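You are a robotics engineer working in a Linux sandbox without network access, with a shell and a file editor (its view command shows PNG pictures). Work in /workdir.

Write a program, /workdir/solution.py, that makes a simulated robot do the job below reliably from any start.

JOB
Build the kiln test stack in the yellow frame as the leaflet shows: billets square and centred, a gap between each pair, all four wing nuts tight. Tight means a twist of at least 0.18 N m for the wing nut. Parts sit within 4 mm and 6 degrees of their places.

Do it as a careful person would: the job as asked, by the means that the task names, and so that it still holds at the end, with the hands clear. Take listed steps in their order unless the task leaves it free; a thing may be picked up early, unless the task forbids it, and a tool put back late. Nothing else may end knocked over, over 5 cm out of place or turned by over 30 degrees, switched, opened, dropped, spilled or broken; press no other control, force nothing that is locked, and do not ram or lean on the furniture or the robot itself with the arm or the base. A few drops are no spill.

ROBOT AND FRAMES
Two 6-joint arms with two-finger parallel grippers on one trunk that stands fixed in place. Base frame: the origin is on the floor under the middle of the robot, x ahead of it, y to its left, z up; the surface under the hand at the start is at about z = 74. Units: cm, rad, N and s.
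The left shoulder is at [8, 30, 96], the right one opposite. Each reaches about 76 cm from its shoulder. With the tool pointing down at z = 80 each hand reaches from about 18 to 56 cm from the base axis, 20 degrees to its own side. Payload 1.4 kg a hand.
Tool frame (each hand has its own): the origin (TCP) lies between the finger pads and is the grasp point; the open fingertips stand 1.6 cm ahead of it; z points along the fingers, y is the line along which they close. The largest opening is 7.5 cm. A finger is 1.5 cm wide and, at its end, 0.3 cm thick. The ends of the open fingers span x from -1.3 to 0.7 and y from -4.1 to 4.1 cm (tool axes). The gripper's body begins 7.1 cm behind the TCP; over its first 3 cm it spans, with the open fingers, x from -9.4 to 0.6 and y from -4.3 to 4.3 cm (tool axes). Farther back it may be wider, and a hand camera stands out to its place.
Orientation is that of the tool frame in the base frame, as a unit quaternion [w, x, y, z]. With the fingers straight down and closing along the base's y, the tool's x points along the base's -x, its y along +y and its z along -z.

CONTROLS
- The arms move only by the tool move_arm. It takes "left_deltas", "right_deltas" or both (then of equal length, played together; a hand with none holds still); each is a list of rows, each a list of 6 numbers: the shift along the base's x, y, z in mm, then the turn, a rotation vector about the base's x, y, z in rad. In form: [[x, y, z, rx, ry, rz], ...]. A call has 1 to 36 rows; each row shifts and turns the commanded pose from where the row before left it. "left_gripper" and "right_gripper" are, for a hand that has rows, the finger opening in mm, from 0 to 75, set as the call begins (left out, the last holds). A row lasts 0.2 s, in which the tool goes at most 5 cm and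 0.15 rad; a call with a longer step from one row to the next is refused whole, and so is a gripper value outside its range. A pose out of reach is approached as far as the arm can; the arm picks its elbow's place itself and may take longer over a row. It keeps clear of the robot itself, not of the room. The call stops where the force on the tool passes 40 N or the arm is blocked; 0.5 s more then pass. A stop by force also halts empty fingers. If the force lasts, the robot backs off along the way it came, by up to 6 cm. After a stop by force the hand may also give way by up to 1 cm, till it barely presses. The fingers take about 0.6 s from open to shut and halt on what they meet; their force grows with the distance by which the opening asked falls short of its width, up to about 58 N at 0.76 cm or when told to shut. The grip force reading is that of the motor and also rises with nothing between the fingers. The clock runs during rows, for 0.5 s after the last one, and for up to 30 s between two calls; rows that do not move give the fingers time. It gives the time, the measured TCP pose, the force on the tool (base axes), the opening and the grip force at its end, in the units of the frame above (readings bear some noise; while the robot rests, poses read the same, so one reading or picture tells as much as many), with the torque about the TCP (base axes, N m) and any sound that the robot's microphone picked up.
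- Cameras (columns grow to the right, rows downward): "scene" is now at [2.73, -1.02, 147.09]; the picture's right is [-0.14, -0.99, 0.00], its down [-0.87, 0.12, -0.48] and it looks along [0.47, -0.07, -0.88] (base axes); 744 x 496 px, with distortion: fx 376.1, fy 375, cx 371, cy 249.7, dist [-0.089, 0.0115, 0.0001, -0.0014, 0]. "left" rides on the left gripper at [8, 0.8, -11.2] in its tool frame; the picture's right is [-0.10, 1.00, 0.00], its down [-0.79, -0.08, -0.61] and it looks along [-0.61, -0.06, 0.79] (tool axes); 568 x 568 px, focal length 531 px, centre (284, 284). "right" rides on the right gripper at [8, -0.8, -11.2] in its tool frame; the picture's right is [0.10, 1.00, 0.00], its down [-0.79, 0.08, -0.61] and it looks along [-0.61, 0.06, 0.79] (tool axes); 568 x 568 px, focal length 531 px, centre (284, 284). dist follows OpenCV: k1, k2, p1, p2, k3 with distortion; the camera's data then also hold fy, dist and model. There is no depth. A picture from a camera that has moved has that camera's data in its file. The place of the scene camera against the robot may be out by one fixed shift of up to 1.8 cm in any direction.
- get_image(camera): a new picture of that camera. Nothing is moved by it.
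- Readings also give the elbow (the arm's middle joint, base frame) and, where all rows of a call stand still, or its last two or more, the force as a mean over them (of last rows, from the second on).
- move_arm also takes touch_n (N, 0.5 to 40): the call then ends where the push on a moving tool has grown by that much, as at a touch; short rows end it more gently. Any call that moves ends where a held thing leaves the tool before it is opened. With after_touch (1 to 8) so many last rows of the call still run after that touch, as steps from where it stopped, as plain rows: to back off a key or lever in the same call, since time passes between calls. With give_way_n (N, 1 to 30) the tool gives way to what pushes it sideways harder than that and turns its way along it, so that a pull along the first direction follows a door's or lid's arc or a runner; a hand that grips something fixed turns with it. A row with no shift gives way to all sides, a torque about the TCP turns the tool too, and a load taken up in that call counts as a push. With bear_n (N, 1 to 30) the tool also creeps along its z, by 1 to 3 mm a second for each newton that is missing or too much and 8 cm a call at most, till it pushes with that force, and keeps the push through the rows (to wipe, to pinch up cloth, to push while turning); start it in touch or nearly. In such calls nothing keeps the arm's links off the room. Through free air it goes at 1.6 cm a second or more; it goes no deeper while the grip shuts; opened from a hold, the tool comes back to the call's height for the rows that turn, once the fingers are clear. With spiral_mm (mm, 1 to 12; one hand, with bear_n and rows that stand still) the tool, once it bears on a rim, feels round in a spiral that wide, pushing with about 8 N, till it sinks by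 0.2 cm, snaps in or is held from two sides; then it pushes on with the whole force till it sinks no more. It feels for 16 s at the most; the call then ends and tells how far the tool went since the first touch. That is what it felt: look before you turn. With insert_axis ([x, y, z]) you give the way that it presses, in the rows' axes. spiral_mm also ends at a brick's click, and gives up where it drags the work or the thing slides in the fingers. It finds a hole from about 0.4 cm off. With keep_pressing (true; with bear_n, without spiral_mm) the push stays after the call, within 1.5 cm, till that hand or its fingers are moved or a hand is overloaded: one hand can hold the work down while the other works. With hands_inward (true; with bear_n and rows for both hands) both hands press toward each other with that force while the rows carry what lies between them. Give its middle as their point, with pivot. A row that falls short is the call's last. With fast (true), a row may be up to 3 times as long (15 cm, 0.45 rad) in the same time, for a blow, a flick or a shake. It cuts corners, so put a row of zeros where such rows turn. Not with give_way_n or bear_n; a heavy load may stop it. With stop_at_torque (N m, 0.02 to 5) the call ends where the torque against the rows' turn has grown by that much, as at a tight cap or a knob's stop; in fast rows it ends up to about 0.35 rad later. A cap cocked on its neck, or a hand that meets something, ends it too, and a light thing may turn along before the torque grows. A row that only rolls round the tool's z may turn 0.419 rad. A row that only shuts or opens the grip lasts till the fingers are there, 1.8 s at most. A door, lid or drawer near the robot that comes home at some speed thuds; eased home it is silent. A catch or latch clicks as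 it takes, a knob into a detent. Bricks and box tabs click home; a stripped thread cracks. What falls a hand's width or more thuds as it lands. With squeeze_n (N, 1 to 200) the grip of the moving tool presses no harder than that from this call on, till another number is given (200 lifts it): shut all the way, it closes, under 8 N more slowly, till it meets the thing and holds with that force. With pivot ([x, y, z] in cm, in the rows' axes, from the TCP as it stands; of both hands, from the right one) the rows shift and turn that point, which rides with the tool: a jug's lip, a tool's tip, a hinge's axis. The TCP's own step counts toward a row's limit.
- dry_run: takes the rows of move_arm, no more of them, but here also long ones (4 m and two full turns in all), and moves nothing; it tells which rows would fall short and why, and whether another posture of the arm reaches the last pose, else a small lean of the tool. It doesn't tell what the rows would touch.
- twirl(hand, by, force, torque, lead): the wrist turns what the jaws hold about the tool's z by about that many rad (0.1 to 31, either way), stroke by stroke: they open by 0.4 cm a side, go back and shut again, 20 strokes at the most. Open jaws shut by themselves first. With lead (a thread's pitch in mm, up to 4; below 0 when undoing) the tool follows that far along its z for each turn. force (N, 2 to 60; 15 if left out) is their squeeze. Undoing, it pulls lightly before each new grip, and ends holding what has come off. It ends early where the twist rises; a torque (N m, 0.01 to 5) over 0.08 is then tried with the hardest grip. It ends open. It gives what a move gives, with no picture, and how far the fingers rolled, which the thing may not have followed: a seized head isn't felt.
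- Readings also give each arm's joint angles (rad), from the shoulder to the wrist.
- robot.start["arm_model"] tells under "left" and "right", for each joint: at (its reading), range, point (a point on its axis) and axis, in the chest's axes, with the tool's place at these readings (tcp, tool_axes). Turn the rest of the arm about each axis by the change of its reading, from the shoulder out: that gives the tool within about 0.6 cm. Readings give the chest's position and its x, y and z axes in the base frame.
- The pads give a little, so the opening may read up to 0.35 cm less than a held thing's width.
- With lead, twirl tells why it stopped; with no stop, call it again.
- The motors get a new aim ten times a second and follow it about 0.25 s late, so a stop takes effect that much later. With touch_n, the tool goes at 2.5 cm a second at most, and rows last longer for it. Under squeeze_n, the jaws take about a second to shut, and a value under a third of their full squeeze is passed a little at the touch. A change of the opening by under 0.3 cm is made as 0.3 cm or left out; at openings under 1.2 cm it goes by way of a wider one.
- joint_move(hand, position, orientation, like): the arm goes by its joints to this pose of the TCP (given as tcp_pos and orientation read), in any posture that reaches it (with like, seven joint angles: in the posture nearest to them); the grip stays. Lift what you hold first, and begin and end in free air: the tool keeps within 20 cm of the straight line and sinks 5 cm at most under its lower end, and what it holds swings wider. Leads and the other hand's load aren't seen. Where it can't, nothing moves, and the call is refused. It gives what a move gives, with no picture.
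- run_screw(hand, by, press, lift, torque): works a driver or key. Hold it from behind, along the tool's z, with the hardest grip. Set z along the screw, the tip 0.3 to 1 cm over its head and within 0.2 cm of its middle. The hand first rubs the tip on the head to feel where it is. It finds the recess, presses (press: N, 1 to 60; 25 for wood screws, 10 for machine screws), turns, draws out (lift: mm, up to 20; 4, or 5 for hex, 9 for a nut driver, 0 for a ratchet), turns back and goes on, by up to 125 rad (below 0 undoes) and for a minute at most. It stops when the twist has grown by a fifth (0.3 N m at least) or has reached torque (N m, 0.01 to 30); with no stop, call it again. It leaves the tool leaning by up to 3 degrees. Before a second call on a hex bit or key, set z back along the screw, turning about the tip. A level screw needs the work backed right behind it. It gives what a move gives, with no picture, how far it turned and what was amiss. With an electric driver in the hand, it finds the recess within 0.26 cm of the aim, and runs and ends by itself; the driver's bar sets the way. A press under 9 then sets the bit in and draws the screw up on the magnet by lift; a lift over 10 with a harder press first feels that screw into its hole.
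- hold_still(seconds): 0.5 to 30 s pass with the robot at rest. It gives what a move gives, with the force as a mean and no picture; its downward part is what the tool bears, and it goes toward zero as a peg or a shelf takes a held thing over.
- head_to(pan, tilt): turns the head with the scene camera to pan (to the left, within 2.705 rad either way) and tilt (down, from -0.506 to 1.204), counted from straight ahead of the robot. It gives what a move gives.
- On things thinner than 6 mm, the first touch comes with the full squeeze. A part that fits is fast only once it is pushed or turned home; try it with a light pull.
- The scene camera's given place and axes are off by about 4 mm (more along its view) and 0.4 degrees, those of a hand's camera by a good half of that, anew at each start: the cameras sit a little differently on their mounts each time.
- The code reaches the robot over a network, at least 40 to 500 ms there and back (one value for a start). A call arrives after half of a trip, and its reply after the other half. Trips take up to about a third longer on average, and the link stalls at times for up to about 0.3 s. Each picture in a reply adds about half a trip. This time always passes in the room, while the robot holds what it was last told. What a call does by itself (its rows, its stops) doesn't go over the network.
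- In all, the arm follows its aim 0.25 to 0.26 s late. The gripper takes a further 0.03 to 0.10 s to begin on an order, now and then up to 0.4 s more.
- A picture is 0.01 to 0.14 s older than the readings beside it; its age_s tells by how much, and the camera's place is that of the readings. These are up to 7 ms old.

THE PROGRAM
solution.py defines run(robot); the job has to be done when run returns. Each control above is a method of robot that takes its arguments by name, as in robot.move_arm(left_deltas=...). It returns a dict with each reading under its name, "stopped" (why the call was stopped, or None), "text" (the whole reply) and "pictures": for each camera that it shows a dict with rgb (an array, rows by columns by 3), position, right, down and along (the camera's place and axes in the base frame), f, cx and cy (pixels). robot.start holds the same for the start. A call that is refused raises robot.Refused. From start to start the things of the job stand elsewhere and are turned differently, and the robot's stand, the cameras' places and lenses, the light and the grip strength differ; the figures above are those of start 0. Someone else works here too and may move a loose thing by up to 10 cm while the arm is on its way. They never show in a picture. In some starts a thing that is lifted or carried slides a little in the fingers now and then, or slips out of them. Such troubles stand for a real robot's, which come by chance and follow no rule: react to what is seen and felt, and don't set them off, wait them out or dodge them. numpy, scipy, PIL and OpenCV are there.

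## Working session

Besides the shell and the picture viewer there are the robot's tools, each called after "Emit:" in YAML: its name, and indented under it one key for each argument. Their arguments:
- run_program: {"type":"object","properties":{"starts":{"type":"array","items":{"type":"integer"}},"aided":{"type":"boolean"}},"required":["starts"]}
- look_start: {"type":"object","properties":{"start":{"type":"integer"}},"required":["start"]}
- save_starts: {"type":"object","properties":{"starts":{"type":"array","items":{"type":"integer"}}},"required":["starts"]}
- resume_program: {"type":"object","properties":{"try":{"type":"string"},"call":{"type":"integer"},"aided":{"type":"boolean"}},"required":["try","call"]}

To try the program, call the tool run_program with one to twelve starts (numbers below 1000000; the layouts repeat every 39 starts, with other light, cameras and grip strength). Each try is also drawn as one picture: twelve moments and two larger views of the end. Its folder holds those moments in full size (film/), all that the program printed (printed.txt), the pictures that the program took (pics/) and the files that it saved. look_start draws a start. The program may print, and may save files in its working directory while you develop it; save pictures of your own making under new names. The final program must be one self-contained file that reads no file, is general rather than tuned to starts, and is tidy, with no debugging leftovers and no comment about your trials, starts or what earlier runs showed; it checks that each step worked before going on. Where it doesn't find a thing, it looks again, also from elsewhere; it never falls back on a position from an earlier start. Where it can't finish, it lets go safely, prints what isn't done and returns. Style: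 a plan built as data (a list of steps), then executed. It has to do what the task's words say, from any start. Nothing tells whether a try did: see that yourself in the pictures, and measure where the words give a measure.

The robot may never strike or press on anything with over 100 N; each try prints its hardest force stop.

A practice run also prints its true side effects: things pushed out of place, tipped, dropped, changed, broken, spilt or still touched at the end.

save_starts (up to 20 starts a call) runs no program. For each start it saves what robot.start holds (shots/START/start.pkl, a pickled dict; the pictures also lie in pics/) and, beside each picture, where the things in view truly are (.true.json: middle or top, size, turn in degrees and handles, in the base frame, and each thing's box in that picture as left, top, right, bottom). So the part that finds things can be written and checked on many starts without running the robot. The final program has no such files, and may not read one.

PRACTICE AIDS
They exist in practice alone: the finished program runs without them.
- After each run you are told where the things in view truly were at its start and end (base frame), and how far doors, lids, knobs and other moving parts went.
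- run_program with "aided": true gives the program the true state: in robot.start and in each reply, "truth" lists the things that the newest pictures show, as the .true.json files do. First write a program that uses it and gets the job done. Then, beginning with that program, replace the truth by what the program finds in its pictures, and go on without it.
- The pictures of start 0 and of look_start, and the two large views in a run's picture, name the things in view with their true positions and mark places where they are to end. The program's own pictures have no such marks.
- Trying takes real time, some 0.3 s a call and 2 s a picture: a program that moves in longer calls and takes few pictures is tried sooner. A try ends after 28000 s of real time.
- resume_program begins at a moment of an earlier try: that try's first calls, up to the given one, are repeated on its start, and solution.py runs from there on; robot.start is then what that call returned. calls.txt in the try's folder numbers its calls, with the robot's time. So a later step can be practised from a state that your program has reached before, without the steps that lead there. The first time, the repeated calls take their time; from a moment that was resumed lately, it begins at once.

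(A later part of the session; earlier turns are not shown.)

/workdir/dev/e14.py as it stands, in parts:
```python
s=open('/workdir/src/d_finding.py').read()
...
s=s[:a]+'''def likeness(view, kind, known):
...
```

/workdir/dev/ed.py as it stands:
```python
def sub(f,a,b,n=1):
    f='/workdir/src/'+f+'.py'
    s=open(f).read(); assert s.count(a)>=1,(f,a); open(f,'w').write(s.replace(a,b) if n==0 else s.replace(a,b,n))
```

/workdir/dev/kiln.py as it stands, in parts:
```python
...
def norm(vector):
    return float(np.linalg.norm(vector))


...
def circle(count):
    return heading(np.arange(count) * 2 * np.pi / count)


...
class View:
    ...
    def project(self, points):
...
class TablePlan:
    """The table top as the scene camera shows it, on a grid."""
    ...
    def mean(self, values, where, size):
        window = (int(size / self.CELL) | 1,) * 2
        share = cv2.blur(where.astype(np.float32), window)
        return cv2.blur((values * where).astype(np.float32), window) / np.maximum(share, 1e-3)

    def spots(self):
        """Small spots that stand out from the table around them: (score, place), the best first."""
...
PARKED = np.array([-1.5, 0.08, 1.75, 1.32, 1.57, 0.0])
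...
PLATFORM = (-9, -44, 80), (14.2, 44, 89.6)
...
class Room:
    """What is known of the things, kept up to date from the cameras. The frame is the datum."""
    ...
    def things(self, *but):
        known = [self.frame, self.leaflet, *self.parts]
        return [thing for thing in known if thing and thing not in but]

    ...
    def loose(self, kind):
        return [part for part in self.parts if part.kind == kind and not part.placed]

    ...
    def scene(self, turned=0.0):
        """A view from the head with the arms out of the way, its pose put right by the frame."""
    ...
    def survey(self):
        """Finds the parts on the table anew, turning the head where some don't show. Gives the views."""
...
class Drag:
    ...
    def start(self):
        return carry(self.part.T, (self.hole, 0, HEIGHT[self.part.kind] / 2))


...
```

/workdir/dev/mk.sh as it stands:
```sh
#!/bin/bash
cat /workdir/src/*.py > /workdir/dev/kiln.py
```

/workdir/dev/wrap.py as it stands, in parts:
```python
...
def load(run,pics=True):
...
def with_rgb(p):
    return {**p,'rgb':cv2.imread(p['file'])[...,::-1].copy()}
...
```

```bash
cd /workdir; cat > dev/p283.py <<'EOF'
import os
for k in ('OMP_NUM_THREADS','OPENBLAS_NUM_THREADS','MKL_NUM_THREADS'): os.environ[k]='1'
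import pickle,json,cv2,numpy as np,sys
import kiln as K
np.set_printoptions(precision=2,suppress=True,linewidth=160)
d='/workdir/runs/049_start283/pics/'
def pic(n):
    p=json.load(open(d+n+'.json')); p['rgb']=cv2.imread(d+n+'.png')[...,::-1].copy(); return p
class Rb:
    def __init__(s,names): s.start=pickle.load(open('/workdir/shots/283/start.pkl','rb')); s.names=list(names)
    def head_to(s,**k): pass
    def get_image(s,camera): return {'pictures':{'scene':pic(s.names.pop(0)+'_scene')}}
rb=Rb(['004','007','007'])
room=K.Room(rb)
for a in room.arms: a.q=K.PARKED.copy()
views=room.survey()
print(len(views),room.table.low,room.table.high,room.frame.T[:3,3])
for p in room.parts: print(p.kind,p.T[:3,3])
for v in views:
    tp=K.TablePlan(v,room.things(*room.loose('nut')),room.table); print(tp.low,tp.high,[(round(s,2),a[:2]) for s,a in tp.spots()])
room.parts=[]
ims=[]
for n in ['741','754','756','758','784']:
    rb.names=[n]; v=room.scene()
    tp=K.TablePlan(v,room.things(),room.table); print(n,tp.low,tp.high,[(round(s,2),a[:2]) for s,a in tp.spots()])
    im=v.rgb.astype(np.uint8).copy(); im[v.hidden>0]=im[v.hidden>0]//2+np.uint8([60,0,0]); 
    px=v.project(np.array([20.1,-53.8,75])); cv2.circle(im,tuple(np.rint(px).astype(int)),14,(255,255,0),1); ims.append(im[...,::-1])
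cv2.imwrite('m.png',np.vstack([np.hstack(ims[1:3]),np.hstack(ims[3:5])]))
EOF
cd dev; python p283.py
```

```text
2 [ 21.   -68.75] [82.25 60.25] [32.44 -4.18 74.  ]
blue [ 28.03 -40.06  74.9 ]
red [ 29.25 -31.4   75.5 ]
sticker [ 53.42 -21.49  74.8 ]
bar [53.71  2.31 74.9 ]
sticker [42.4  22.87 74.8 ]
sticker [ 43.91 -26.34  74.8 ]
green [26.74 31.2  75.2 ]
green [ 27.96 -21.53  75.2 ]
sticker [49.29 32.7  74.8 ]
bar [46.33 -4.42 74.9 ]
red [25.33 13.   75.5 ]
blue [29.46 23.06 74.9 ]
nut [ 36.64 -48.63  74.  ]
nut [26.02 42.62 74.  ]
nut [26.36 38.12 74.  ]
nut [38.53 16.44 74.  ]
[ 21.   -68.75] [82.25 60.25] [(6.3, array([ 36.64, -48.63])), (5.08, array([26.07, 42.11])), (1.45, array([25.83, 38.85])), (1.22, array([ 36.16, -27.35])), (0.98, array([37.71, 17.48])), (0.8, array([ 23.23, -17.42])), (0.77, array([38.33, 27.64])), (0.75, array([ 45.39, -15.36]))]
[ 21.   -68.75] [82.25 60.5 ] [(6.24, array([ 36.69, -48.63])), (5.6, array([26.02, 42.62])), (1.47, array([26.36, 38.12])), (1.4, array([38.53, 16.44])), (1.28, array([ 23.14, -17.26])), (1.1, array([ 36.47, -27.35])), (0.83, array([ 45.33, -15.26])), (0.75, array([45.25, 20.75]))]
741 [ 21. -69.] [82.25 60.25] [(6.49, array([ 44.96, -15.17])), (5.96, array([44.82,  5.45])), (5.56, array([45.1 , -8.66])), (4.63, array([45.19, -0.49])), (3.26, array([51.37,  2.98])), (2.73, array([ 50.93, -14.28])), (1.82, array([45.26, -3.47])), (1.37, array([52.26,  2.15]))]
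754 [ 21.   -69.75] [82.5  60.25] [(5.82, array([ 45.35, -15.37])), (5.04, array([45.28, -8.74])), (4.38, array([44.87,  5.36])), (4.06, array([45.36, -0.22])), (3.55, array([51.33,  2.33])), (2.3, array([ 50.81, -14.86])), (1.9, array([45.41, -3.21])), (1.08, array([ 33.62, -16.48]))]
756 [ 21.   -68.75] [82.25 60.5 ] [(5.8, array([ 44.8 , -15.73])), (5.54, array([44.93,  5.08])), (5.24, array([45.15, -8.87])), (4.7, array([45.43, -0.68])), (2.88, array([ 51.63, -14.33])), (2.45, array([51.63,  2.52])), (1.94, array([45.29, -4.19])), (1.49, array([ 34.38, -16.5 ]))]
758 [ 21.   -68.75] [82.5  61.75] [(5.27, array([45.43, -0.05])), (5.11, array([45.61,  6.97])), (4.12, array([24.59,  8.83])), (3.23, array([50.79,  6.01])), (3.19, array([ 51.25, -11.03])), (2.79, array([ 77.91, -66.11])), (2.77, array([46.65, -9.44])), (2.41, array([63.65, 27.62]))]
784 [ 21.  -69.5] [82.5  60.25] [(5.68, array([ 45.3 , -15.23])), (5.5, array([44.92,  5.44])), (4.79, array([45.3, -8.9])), (4.3, array([45.37, -0.31])), (3.29, array([51.51,  2.76])), (2.07, array([45.44, -3.2 ])), (2.03, array([ 50.92, -14.5 ])), (1.53, array([24.92,  8.38]))]
```

View /workdir/dev/m.png

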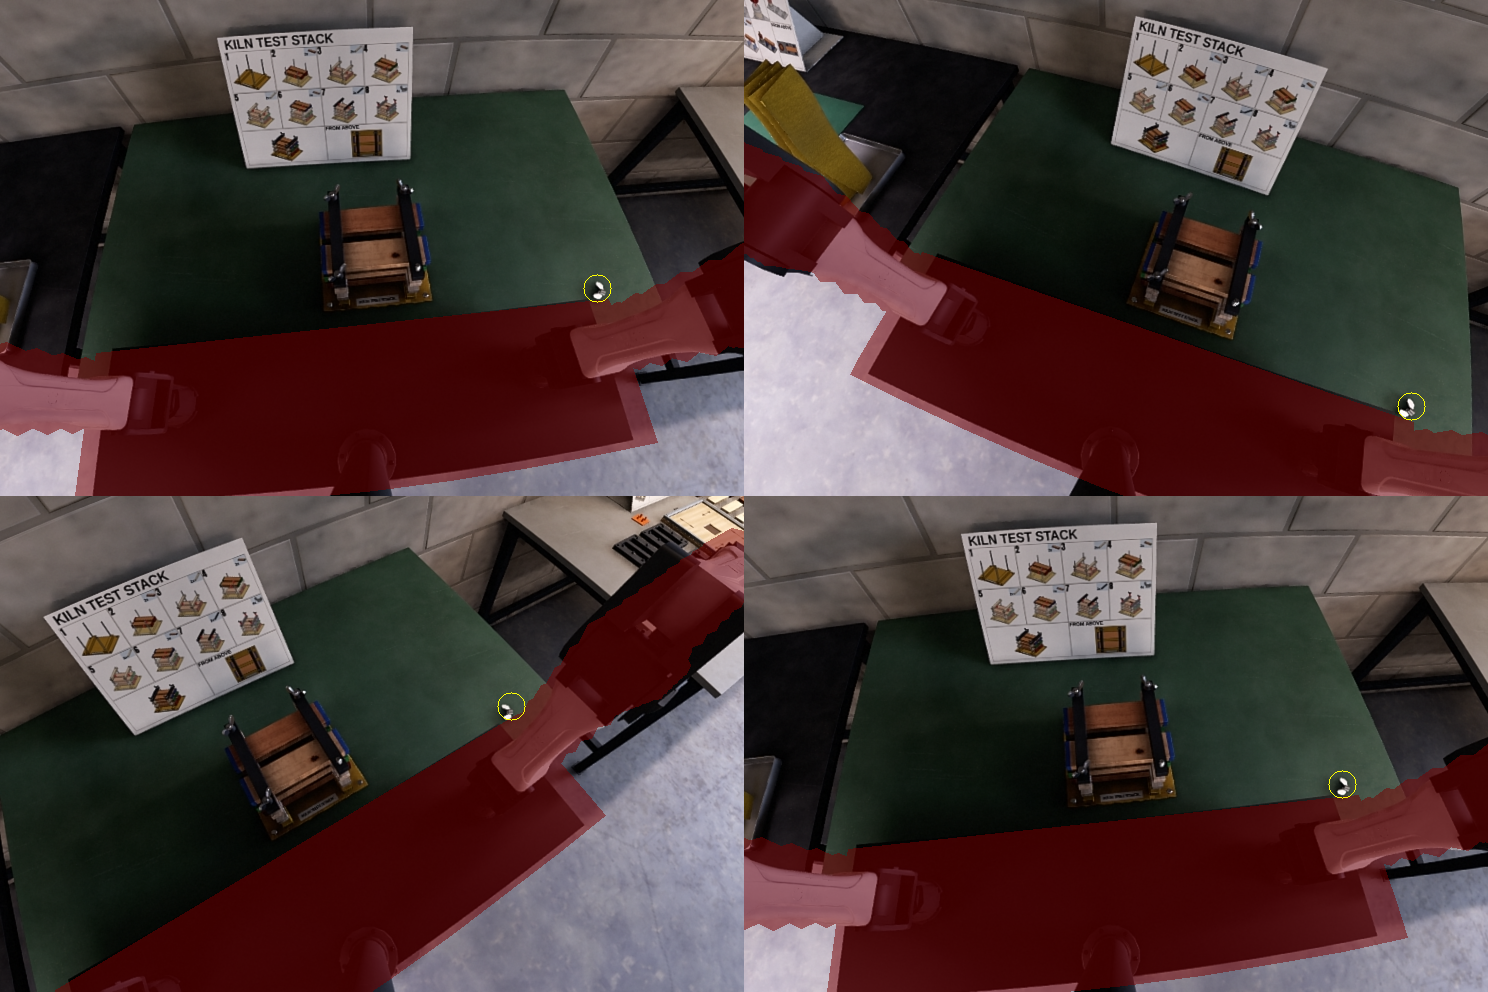

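```bash
cd /workdir; grep -n "on_table\|table\.low\|table\.high\|\.extent" src/*.py | cut -c1-170; cat > /tmp/e.py <<'EOF'
from ed import sub
sub('d_finding', '''        """The corners of the green top, as far as the robot's platform doesn't hide it.

        With those from an earlier view, a mat on a nearby table is left out."""
''', '''        """The corners of the green top. With those from an earlier view, a mat on a nearby table is left out."""
''')
sub('d_finding', '''        showing = green[:, np.abs(self.ground[0, :, 1]) < PLATFORM[1][1]].mean(1) > 0.15
        front = table.low[0] if table else self.ground[showing.argmax(), 0, 0] - 1.0
        return np.maximum(points.min(0), (min(front, 21), -np.inf)), points.max(0)

    def on_table(self, points, margin=0.0):
        return ((points[..., :2] > self.low + margin) & (points[..., :2] < self.high - margin)).all(-1)
''', '''        return points.min(0), points.max(0)

    def on_table(self, points, margin, front=IN_FRONT):
        low = np.maximum(self.low, (front, -np.inf))
        return ((points[..., :2] > low + margin) & (points[..., :2] < self.high - margin)).all(-1)
''')
sub('d_finding', '''    CELL = 0.25

    def __init__(self, view, known, table=None):''', '''    CELL = 0.25
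    IN_FRONT = 21       # from this x on, the robot's platform doesn't hide the table

    def __init__(self, view, known, table=None):''')
sub('d_finding', 'seen = self.seen & self.on_table(self.ground, 1.0)', 'seen = self.seen & self.on_table(self.ground, 1.0, front=0)')
EOF
cp dev/kiln.py dev/kiln_prev.py; cd dev && PYTHONPATH=.:$PYTHONPATH python /tmp/e.py; cd ..; bash dev/mk.sh; cd dev; python p283.py | tail -11 | cut -c1-250; nproc
```

```text
src/d_finding.py:244:        self.low, self.high = self.extent(pixels, table)
src/d_finding.py:256:            points = np.vstack([points[np.abs(points[:, 1] - (table.low[1] + table.high[1]) / 2) < 72], table.low, table.high])
src/d_finding.py:258:        front = table.low[0] if table else self.ground[showing.argmax(), 0, 0] - 1.0
src/d_finding.py:261:    def on_table(self, points, margin=0.0):
src/d_finding.py:271:        seen = self.seen & self.on_table(self.ground, 1.0)
src/g_scene.py:152:            on_table = self.table.on_table(carry(part.T, [(-9, 0, 0), (0, 0, 0), (9, 0, 0)]), margin).sum() >= 2
src/g_scene.py:154:            plausible = support > needed and on_table and self.missing(part.kind) and not has_other_paint(view, part)
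src/i_nearer.py:12:    return np.where(room.table.on_table(points, margin).all(-1), gap, -1.0)
src/j_nuts.py:172:    return spots[(clearance(places[:, None], np.ones(1), room.things(nut), False) > 2.9) & room.table.on_table(places, 4)]
blue [29.46 23.06 74.9 ]
nut [25.57 41.88 74.  ]
nut [ 36.64 -48.63  74.  ]
nut [ 20.36 -53.22  74.  ]
nut [24.9  38.77 74.  ]
[ 18.25 -68.75] [82.25 60.25] [(6.71, array([25.57, 41.88])), (6.3, array([ 36.64, -48.63])), (4.52, array([ 20.36, -53.22])), (2.39, array([24.9 , 38.77])), (1.24, array([ 20.35, -35.72])), (1.22, array([ 36.16, -27.35])), (1.22, array([ 20.94, -18.
741 [ 17.5  -69.75] [82.5  60.25] [(6.59, array([ 19.82, -53.8 ])), (5.68, array([ 45.44, -15.33])), (5.43, array([45.16, -8.71])), (4.78, array([44.88,  5.37])), (4.53, array([45.28, -0.37])), (3.52, array([51.33,  2.46])), (2.2, array([ 50.81, -14.
754 [ 17.5 -70. ] [82.5  60.25] [(6.29, array([ 19.8 , -53.91])), (5.69, array([ 45.38, -15.4 ])), (5.05, array([45.34, -8.72])), (5.02, array([44.91,  5.37])), (4.36, array([45.39, -0.33])), (3.68, array([51.51,  2.42])), (2.57, array([ 50.89, -14.8
756 [ 17.75 -68.75] [82.5 60.5] [(6.04, array([ 19.97, -53.26])), (5.67, array([ 44.83, -15.75])), (5.4, array([45.  ,  5.05])), (5.13, array([45.36, -0.77])), (4.98, array([45.23, -9.03])), (2.95, array([ 51.59, -14.26])), (2.62, array([51.53,  2.69
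758 [ 18.25 -68.75] [82.5 61.5] [(5.56, array([45.42, -0.1 ])), (4.97, array([45.61,  6.97])), (4.46, array([ 20.31, -52.06])), (3.94, array([24.35,  8.8 ])), (3.23, array([ 51.31, -11.06])), (3.05, array([50.76,  6.03])), (2.8, array([46.62, -9.42])
784 [ 17.5  -69.75] [82.5  60.25] [(6.14, array([ 19.78, -53.77])), (6.05, array([ 45.25, -15.37])), (5.83, array([44.81,  5.45])), (5.34, array([45.32, -8.86])), (4.38, array([45.38, -0.33])), (3.69, array([51.64,  2.57])), (2.46, array([ 51.04, -14
2
```

```bash
cd /workdir/dev; ls ../shots/0 ../shots/0/pics; python - <<'EOF'
import json
t=json.load(open('/workdir/shots/283/pics/000_scene.true.json'))
print(type(t), (t if isinstance(t,list) else t.get('things',t))[:2] if isinstance(t,list) else list(t.items())[:2])
EOF
cat > ev_nuts.py <<'EOF'
import os
for k in ('OMP_NUM_THREADS','OPENBLAS_NUM_THREADS','MKL_NUM_THREADS'): os.environ[k]='1'
import pickle,json,cv2,numpy as np,sys,glob,re
cv2.setNumThreads(1)
import kiln as K, kiln_prev as P
from wrap import *
np.set_printoptions(precision=1,suppress=True,linewidth=200)
truth={}
for f in glob.glob('/workdir/shots/*/pics/*.true.json'):
    L=int(f.split('/')[3])%39
    for t in json.load(open(f)):
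        if t['name']=='wing nut':
            p=np.array(t['middle'][:2]); l=truth.setdefault(L,[])
            if all(np.linalg.norm(p-q)>1.5 for q in l): l.append(p)
def one(d):
    L=int(d.split('start')[1])%39
    start,log=load(d)
    pics=[]
    for n,name,k,r,t in log[:9]:
        if name=='get_image' and k['camera']=='scene': pics.append(r['pictures']['scene'])
    q={}
    out=[]
    class Rb:
        def __init__(s): s.start=start; s.i=0
        def head_to(s,**k): pass
        def get_image(s,camera): s.i+=1; return {'pictures':{'scene':with_rgb(pics[min(s.i,len(pics))-1])}}
    rb=Rb(); room=K.Room(rb)
    for a in room.arms: a.q=K.PARKED.copy()
    views=room.survey()
    nuts=room.loose('nut')
    things=room.things(*nuts)
    res=[]
    for front in (21,0):
        old=K.TablePlan.on_table
        K.TablePlan.on_table=lambda s,p,m,front=21,_f=front: old(s,p,m,_f)
        spots=[s for v in views for s in K.TablePlan(v,things,room.table).spots()]
        K.TablePlan.on_table=old
        T=truth[L]
        sc=[max([s for s,a in spots if np.linalg.norm(a[:2]-t)<3.2],default=0) for t in T]
        fa=sorted([(round(s,1),tuple(np.round(a[:2]).astype(int).tolist())) for s,a in spots if all(np.linalg.norm(a[:2]-t)>=3.2 for t in T)],reverse=True)[:2]
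        res.append('%s %s'%(np.array(sc),fa))
    return '%s L%d v%d low %.1f | %s | %s'%(os.path.basename(d),L,len(views),room.table.low[0],*res)
if __name__=='__main__':
    from multiprocessing import Pool
    print({L:len(v) for L,v in sorted(truth.items()) if len(v)!=4})
    ds=[d for d in sorted(glob.glob('/workdir/runs/04[5-8]_start*')) if os.path.exists(d+'/log.pkl')]
    with Pool(2) as p:
        for s in p.imap(one,ds): print(s,flush=True)
EOF
time timeout 560 python ev_nuts.py
```

```text
../shots/0:
pics
start.pkl

../shots/0/pics:
000_left.json
000_left.png
000_left.true.json
000_right.json
000_right.png
000_right.true.json
000_scene.json
000_scene.png
000_scene.true.json
<class 'dict'> [('time_s', 0.0), ('things', [{'name': 'red-ended billet', 'centre': [25.9, 12.1, 75.5], 'size': [20.0, 5.2, 3.0], 'yaw': 2.0, 'tilt': 0, 'foot_top_z': [74.0, 77.0], 'box': [280, 251, 312, 334]}, {'name': 'red-ended billet', 'centre': [29.8, -32.2, 75.5], 'size': [20.0, 5.2, 3.0], 'yaw': -3.0, 'tilt': 0, 'foot_top_z': [74.0, 77.0], 'box': [475, 217, 520, 307]}, {'name': 'drilled sticker', 'centre': [43.0, 22.0, 74.8], 'size': [2.2, 19.6, 1.6], 'yaw': 1.0, 'tilt': 0, 'foot_top_z': [74.0, 75.6], 'box': [209, 221, 295, 242]}, {'name': 'drilled sticker', 'centre': [44.4, -27.2, 74.8], 'size': [2.2, 19.6, 1.6], 'yaw': 173.0, 'tilt': 0, 'foot_top_z': [74.0, 75.6], 'box': [418, 201, 502, 214]}, {'name': 'green-ended billet', 'centre': [28.5, -22.3, 75.2], 'size': [20.0, 5.2, 2.4], 'yaw': -167.0, 'tilt': 0, 'foot_top_z': [74.0, 76.4], 'box': [425, 227, 487, 315]}, {'name': 'green-ended billet', 'centre': [27.4, 30.3, 75.2], 'size': [20.0, 5.2, 2.4], 'yaw': -4.0, 'tilt': 0, 'foot_top_z': [74.0, 76.4], 'box': [190, 254, 232, 343]}, {'name': 'drilled sticker', 'centre': [49.9, 31.8, 74.8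], 'size': [2.2, 19.6, 1.6], 'yaw': 163.0, 'tilt': 0, 'foot_top_z': [74.0, 75.6], 'box': [174, 199, 254, 223]}, {'name': 'drilled sticker', 'centre': [53.9, -22.3, 74.8], 'size': [2.2, 19.6, 1.6], 'yaw': -175.0, 'tilt': 0, 'foot_top_z': [74.0, 75.6], 'box': [394, 169, 451, 188]}, {'name': 'blue-ended billet', 'centre': [30.1, 22.2, 74.9], 'size': [20.0, 5.2, 1.8], 'yaw': 3.0, 'tilt': 0, 'foot_top_z': [74.0, 75.8], 'box': [236, 240, 265, 333]}, {'name': 'blue-ended billet', 'centre': [28.5, -40.8, 74.9], 'size': [20.0, 5.2, 1.8], 'yaw': 5.0, 'tilt': 0, 'foot_top_z': [74.0, 75.8], 'box': [507, 225, 563, 306]}, {'name': 'clamp bar', 'centre': [46.9, -5.4, 74.9], 'size': [2.2, 19.6, 1.8], 'yaw': 2.0, 'tilt': 0, 'foot_top_z': [74.0, 75.8], 'box': [326, 196, 410, 218]}, {'name': 'clamp bar', 'centre': [54.3, 1.4, 74.9], 'size': [2.2, 19.6, 1.8], 'yaw': -9.0, 'tilt': 0, 'foot_top_z': [74.0, 75.8], 'box': [297, 176, 378, 191]}, {'name': 'wing nut', 'centre': [25.4, 38.1, 75.1], 'size': [4.0, 1.7, 2.2], 'yaw': 9.0, 'tilt': 0, 'foot_top_z': [74.0, 76.2], 'box': [171, 302, 182, 321]}, {'name': 'wing nut', 'centre': [26.3, 42.1, 75.1], 'size': [4.0, 1.7, 2.2], 'yaw': -6.0, 'tilt': 0, 'foot_top_z': [74.0, 76.2], 'box': [152, 299, 165, 319]}, {'name': 'wing nut', 'centre': [20.1, -53.8, 74.8], 'size': [4.0, 1.7, 2.2], 'yaw': 149.0, 'tilt': 90, 'foot_top_z': [74.0, 75.7], 'box': [593, 281, 606, 298]}, {'name': 'wing nut', 'centre': [37.3, -49.6, 74.8], 'size': [4.0, 1.7, 2.2], 'yaw': 60.0, 'tilt': 90, 'foot_top_z': [74.0, 75.7], 'box': [550, 218, 567, 230]}])]Traceback (most recent call last):
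  File "/workdir/dev/ev_nuts.py", line 12, in <module>
    if t['name']=='wing nut':
       ~^^^^^^^^
TypeError: string indices must be integers, not 'str'

real	0m0.297s
user	0m0.267s
sys	0m0.028s
```

```bash
cd /workdir/dev; sed -i "s/for t in json.load(open(f)):/for t in json.load(open(f))['things']:/; s/t\['middle'\]/t['centre']/" ev_nuts.py; time timeout 560 python ev_nuts.py
```

```text
{}
045_start231 L36 v1 low 19.0 | [4.5 2.8 3.3 5.7] [(2.1, (40, 4)), (1.9, (27, 23))] | [4.5 2.8 3.3 5.7] [(2.1, (40, 4)), (1.6, (27, 23))]
045_start232 L37 v1 low 26.0 | [5.9 3.7 5.7 5.4] [(1.7, (36, 10)), (1.3, (46, 28))] | [5.9 3.7 5.7 5.4] [(1.7, (36, 10)), (1.3, (46, 28))]
045_start233 L38 v1 low 18.0 | [5.6 8.3 4.3 5.7] [(3.3, (24, -8)), (2.3, (50, -10))] | [10.2  8.3  4.6  5.7] [(4.1, (24, -8)), (2.3, (50, -10))]
045_start234 L0 v1 low 19.0 | [6.3 5.6 5.1 3.6] [(1.8, (41, 4)), (1.1, (39, 21))] | [6.3 5.6 5.1 3.6] [(1.8, (41, 4)), (1.1, (39, 21))]
045_start235 L1 v1 low 19.0 | [5.7 3.7 6.6 6. ] [(5.7, (23, -76)), (2.0, (41, 17))] | [5.7 3.7 6.6 6. ] [(4.7, (23, -76)), (2.0, (41, 17))]
045_start236 L2 v1 low 22.8 | [4.1 4.1 3.9 3.4] [(1.1, (53, 24)), (1.0, (29, 42))] | [4.1 4.1 3.9 3.4] [(1.1, (53, 24)), (1.0, (29, 42))]
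045_start237 L3 v1 low 27.2 | [5.2 3.4 6.3 5.5] [(1.4, (37, 7)), (1.2, (33, -27))] | [5.2 3.4 6.3 5.5] [(1.4, (37, 7)), (1.2, (33, -27))]
045_start238 L4 v1 low 17.2 | [5.3 5.5 6.8 5.8] [(1.5, (40, 10)), (1.0, (26, 19))] | [5.4 5.5 6.8 5.8] [(4.3, (19, 46)), (3.3, (19, 49))]
045_start239 L5 v1 low 23.5 | [5.1 4.9 5.6 6.7] [(3.6, (30, -3)), (2.4, (48, -22))] | [5.1 4.9 5.6 6.7] [(3.6, (30, -3)), (2.4, (48, -22))]
045_start240 L6 v1 low 23.0 | [6.9 6.8 4.1 6.9] [(1.6, (45, 25)), (1.1, (46, 9))] | [6.9 6.8 4.1 6.9] [(1.6, (45, 25)), (1.1, (46, 9))]
045_start241 L7 v1 low 23.8 | [7.3 8.5 6.  4.3] [(1.7, (32, -28)), (1.6, (30, 15))] | [7.3 8.5 6.  4.3] [(1.7, (32, -28)), (1.6, (30, 15))]
045_start264 L30 v1 low 18.0 | [3.3 4.4 4.4 6.5] [(1.5, (36, 10)), (1.3, (34, 25))] | [3.6 4.4 4.4 6.5] [(2.4, (21, 10)), (1.5, (36, 10))]
046_start235 L1 v1 low 19.0 | [5.8 3.7 6.7 6. ] [(6.2, (23, -76)), (2.0, (41, 16))] | [5.8 3.7 6.7 6. ] [(5.2, (23, -76)), (2.0, (41, 16))]
046_start236 L2 v1 low 22.8 | [4.1 4.1 3.9 3.4] [(1.1, (53, 24)), (1.0, (29, 42))] | [4.1 4.1 3.9 3.4] [(1.1, (53, 24)), (1.0, (29, 42))]
046_start243 L9 v1 low 18.5 | [4.6 4.3 4.4 7.2] [(1.5, (26, 16)), (1.4, (24, -5))] | [4.6 4.3 6.7 7.2] [(1.8, (25, 15)), (1.3, (34, 15))]
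046_start244 L10 v1 low 17.5 | [2.7 1.8 0.  4.1] [(1.5, (24, 8)), (1.2, (64, -20))] | [3.  2.  3.6 4.1] [(1.8, (21, 8)), (1.2, (64, -20))]
046_start245 L11 v3 low 22.0 | [4.3 3.5 4.  3.8] [(5.2, (62, -12)), (5.0, (62, -13))] | [4.3 3.5 4.  3.8] [(5.2, (62, -12)), (5.0, (62, -13))]
046_start246 L12 v1 low 26.8 | [3.8 3.4 7.4 4.4] [(2.1, (36, -16)), (2.1, (35, -27))] | [3.8 3.4 7.4 4.4] [(2.1, (36, -16)), (2.1, (35, -27))]
046_start247 L13 v1 low 17.5 | [6.6 6.8 7.5 7.1] [(2.5, (23, -33)), (1.5, (41, -32))] | [6.5 6.8 7.5 7.1] [(1.5, (41, -32)), (1.4, (25, -32))]
046_start248 L14 v1 low 22.2 | [4.1 3.  6.2 3.9] [(2.3, (62, -26)), (2.1, (29, -40))] | [4.1 3.  6.2 3.9] [(2.3, (62, -26)), (2.1, (29, -40))]
046_start249 L15 v1 low 27.8 | [4.7 2.1 5.2 3.5] [(1.4, (48, 15)), (1.2, (50, -2))] | [4.7 2.1 5.2 3.5] [(1.4, (48, 15)), (1.2, (50, -2))]
046_start250 L16 v1 low 17.8 | [1.1 6.5 5.4 5.3] [(2.3, (29, -1)), (1.8, (45, -1))] | [6.3 6.5 5.4 5.4] [(2.3, (29, -1)), (1.8, (45, -1))]
046_start251 L17 v1 low 18.0 | [6.7 4.  2.1 6. ] [(1.6, (25, -3)), (1.5, (24, 7))] | [6.9 4.  2.1 6. ] [(1.6, (25, 6)), (1.4, (20, 42))]
046_start252 L18 v1 low 18.8 | [5.5 2.5 3.7 4.2] [(1.3, (39, 30)), (1.3, (26, 12))] | [5.4 2.5 3.8 4.2] [(2.2, (21, 20)), (1.5, (26, 12))]
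047_start245 L11 v2 low 22.0 | [4.3 3.3 4.  3.9] [(1.3, (40, -21)), (1.3, (36, -30))] | [4.3 3.3 4.  3.9] [(1.3, (40, -21)), (1.3, (36, -30))]
047_start249 L15 v1 low 27.8 | [4.7 2.1 5.2 3.5] [(1.3, (50, -2)), (1.3, (48, 15))] | [4.7 2.1 5.2 3.5] [(1.3, (50, -2)), (1.3, (48, 15))]
047_start250 L16 v1 low 17.8 | [1.1 6.5 5.3 5.3] [(2.2, (29, -1)), (1.8, (45, -1))] | [6.3 6.5 5.3 5.4] [(2.2, (29, -1)), (1.8, (45, -1))]
047_start253 L19 v2 low 19.2 | [4.3 4.8 7.4 7.4] [(4.7, (23, -30)), (4.5, (23, -30))] | [4.3 4.8 7.4 7.4] [(1.6, (22, -30)), (1.5, (26, -21))]
047_start254 L20 v1 low 28.5 | [3.5 2.4 5.7 4. ] [(1.5, (36, -20)), (1.5, (32, -29))] | [3.5 2.4 5.7 4. ] [(1.5, (36, -20)), (1.5, (32, -29))]
047_start255 L21 v1 low 22.0 | [5.5 3.5 6.5 3.5] [(1.6, (45, 23)), (1.3, (34, -13))] | [5.5 3.5 6.5 3.5] [(1.6, (45, 23)), (1.3, (34, -13))]
047_start256 L22 v1 low 17.8 | [3.4 5.2 2.5 5.3] [(1.6, (24, 13)), (1.4, (34, 4))] | [3.4 5.2 2.5 5.3] [(2.0, (20, 4)), (1.6, (19, 32))]
047_start257 L23 v1 low 26.5 | [3.1 2.9 2.9 1.9] [(1.5, (53, 6)), (1.3, (48, 23))] | [3.1 2.9 2.9 1.9] [(1.5, (53, 6)), (1.3, (48, 23))]
047_start258 L24 v1 low 23.2 | [3.6 3.6 3.4 6.3] [(1.5, (32, 7)), (1.4, (48, 8))] | [3.6 3.6 3.4 6.3] [(1.5, (32, 7)), (1.4, (48, 8))]
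047_start259 L25 v1 low 18.0 | [3.8 3.6 6.1 7. ] [(1.1, (24, -5)), (1.0, (28, -6))] | [3.8 3.6 6.1 7. ] [(1.1, (23, 10)), (1.0, (28, -6))]
047_start260 L26 v1 low 27.5 | [4.1 4.3 5.5 8.4] [(4.2, (66, -53)), (1.3, (54, -25))] | [4.1 4.3 5.5 8.4] [(4.2, (66, -53)), (1.3, (54, -25))]
047_start261 L27 v1 low 18.8 | [6.9 5.6 7.6 3.8] [(2.0, (23, -29)), (1.8, (44, -23))] | [6.9 5.6 7.6 3.8] [(1.9, (25, -29)), (1.8, (44, -23))]
048_start249 L15 v1 low 27.8 | [4.7 2.1 5.2 3.5] [(1.3, (50, -2)), (1.3, (48, 15))] | [4.7 2.1 5.2 3.5] [(1.3, (50, -2)), (1.3, (48, 15))]
048_start259 L25 v1 low 18.0 | [3.8 3.6 6.1 7. ] [(1.2, (24, -5)), (1.0, (28, -6))] | [3.8 3.6 6.1 7. ] [(1.1, (23, 10)), (1.0, (28, -6))]
048_start262 L28 v1 low 17.5 | [3.8 2.1 5.1 5. ] [(1.3, (40, 7)), (1.3, (23, 24))] | [3.8 0.  5.1 5. ] [(4.9, (20, -21)), (3.1, (19, -50))]
048_start263 L29 v1 low 17.2 | [4.4 5.2 4.8 6.4] [(1.8, (23, 19)), (1.5, (26, 2))] | [4.4 5.2 4.8 6.4] [(1.5, (26, 2)), (1.5, (20, 40))]
048_start265 L31 v1 low 21.0 | [7.3 3.7 3.8 3.2] [(1.3, (36, 17)), (0.8, (58, -2))] | [7.3 3.7 3.8 3.2] [(1.3, (36, 17)), (0.8, (58, -2))]
048_start266 L32 v1 low 21.0 | [5.5 3.1 3.8 3.3] [(1.3, (77, -36)), (1.3, (32, -2))] | [5.5 3.1 3.8 3.3] [(1.3, (77, -36)), (1.3, (32, -2))]
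048_start267 L33 v1 low 23.5 | [2.7 3.1 4.5 6.8] [(1.6, (30, 20)), (1.3, (33, 3))] | [2.7 3.1 4.5 6.8] [(1.6, (30, 20)), (1.3, (33, 3))]
048_start268 L34 v1 low 18.8 | [6.7 4.7 4.8 4.6] [(1.9, (40, 4)), (1.7, (28, 4))] | [6.7 4.7 4.8 4.6] [(1.9, (40, 4)), (1.7, (28, 4))]
048_start269 L35 v1 low 17.2 | [2.  5.9 6.5 6.5] [(3.0, (24, -11)), (1.9, (40, 26))] | [5.9 5.9 6.5 6.5] [(3.7, (23, -11)), (1.9, (40, 26))]
048_start270 L36 v1 low 17.8 | [4.  3.2 3.9 5.2] [(1.5, (40, 4)), (1.1, (26, 22))] | [4.  3.2 4.  5.2] [(1.5, (40, 4)), (1.1, (26, 22))]
048_start271 L37 v1 low 27.2 | [7.  4.4 6.7 5.8] [(3.0, (36, -17)), (1.7, (40, 9))] | [7.  4.4 6.7 5.8] [(3.0, (36, -17)), (1.7, (40, 9))]
048_start303 L30 v1 low 18.0 | [2.  3.4 4.4 6.7] [(2.5, (35, 11)), (1.8, (24, 11))] | [2.8 3.4 4.4 6.7] [(2.5, (35, 11)), (1.4, (34, 27))]
real	1m17.709s
user	2m28.389s
sys	0m1.693s
```

```bash
cd /workdir/dev; cat > p262.py <<'EOF'
from ev_nuts import *
ims=[]
for name in ('048_start262','045_start238','046_start244','047_start256'):
    d='/workdir/runs/'+name
    L=int(d.split('start')[1])%39; print(name,truth[L])
    start,log=load(d)
    pics=[r['pictures']['scene'] for n,nm,k,r,t in log[:9] if nm=='get_image' and k['camera']=='scene']
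    class Rb:
        def __init__(s): s.start=start; s.i=0
        def head_to(s,**k): pass
        def get_image(s,camera): s.i+=1; return {'pictures':{'scene':with_rgb(pics[min(s.i,len(pics))-1])}}
    room=K.Room(Rb())
    for a in room.arms: a.q=K.PARKED.copy()
    v=room.survey()[0]
    tp=K.TablePlan(v,room.things(*room.loose('nut')),room.table)
    sp=tp.spots(); print([(round(s,1),a[:2]) for s,a in sp])
    im=np.clip(v.rgb*1.6,0,255).astype(np.uint8); im[v.hidden>0]=im[v.hidden>0]//2+np.uint8([60,0,0])
    im=cv2.resize(im,None,fx=2,fy=2,interpolation=cv2.INTER_CUBIC)
    for s,a in sp:
        px=tuple(np.rint(2*v.project(a)).astype(int).tolist()); cv2.circle(im,px,22,(255,255,0),1); cv2.putText(im,'%.1f'%s,(px[0]+20,px[1]-15),0,0.5,(255,255,0))
    ims.append(im[470:790,:,::-1])
cv2.imwrite('m.png',np.vstack(ims))
EOF
python p262.py
```

```text
048_start262 [array([35.3, 41.6]), array([21.5, 40.8]), array([ 26.2, -46.7]), array([ 41.4, -51.6])]
[(5.1, array([ 27.2, -47.9])), (5.0, array([ 42.5, -52.5])), (4.9, array([ 19.9, -20.5])), (3.8, array([36., 40.])), (3.1, array([ 19. , -49.9])), (2.7, array([18.9, 46.6])), (2.4, array([19.6,  0.2])), (2.3, array([ 19. , -47.9]))]
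045_start238 [array([23.3, 39.8]), array([42.1, 36.6]), array([ 27.6, -50.6]), array([ 39. , -47.6])]
[(6.8, array([ 28.4, -49.4])), (5.8, array([ 40. , -46.7])), (5.5, array([43.1, 37. ])), (5.4, array([24.3, 40.5])), (4.3, array([19. , 46.2])), (3.3, array([ 18.8, -44. ])), (3.3, array([ 18.8, -47.1])), (3.3, array([18.9, 49. ]))]
046_start244 [array([25.4, 38.1]), array([26.3, 42.1]), array([ 20.1, -53.8]), array([ 37.3, -49.6])]
[(4.1, array([ 35.8, -49.2])), (3.6, array([ 19.5, -53.8])), (3.0, array([24.3, 38.1])), (2.0, array([24.9, 40.5])), (1.8, array([21.3,  8.3])), (1.2, array([ 63.6, -20.2])), (1.1, array([34.2,  8.7])), (0.9, array([21.6,  8.5]))]
047_start256 [array([30.2, 33.9]), array([42.2, 32.3]), array([ 33.1, -55.8]), array([ 32.3, -50.9])]
[(5.3, array([ 32.6, -50.6])), (5.2, array([42.3, 32.3])), (3.4, array([30.2, 33.9])), (2.5, array([ 33.6, -55.4])), (2.0, array([20.2,  3.6])), (1.6, array([19.2, 31.7])), (1.4, array([22.2, 41. ])), (1.4, array([34.5,  3.9]))]
```

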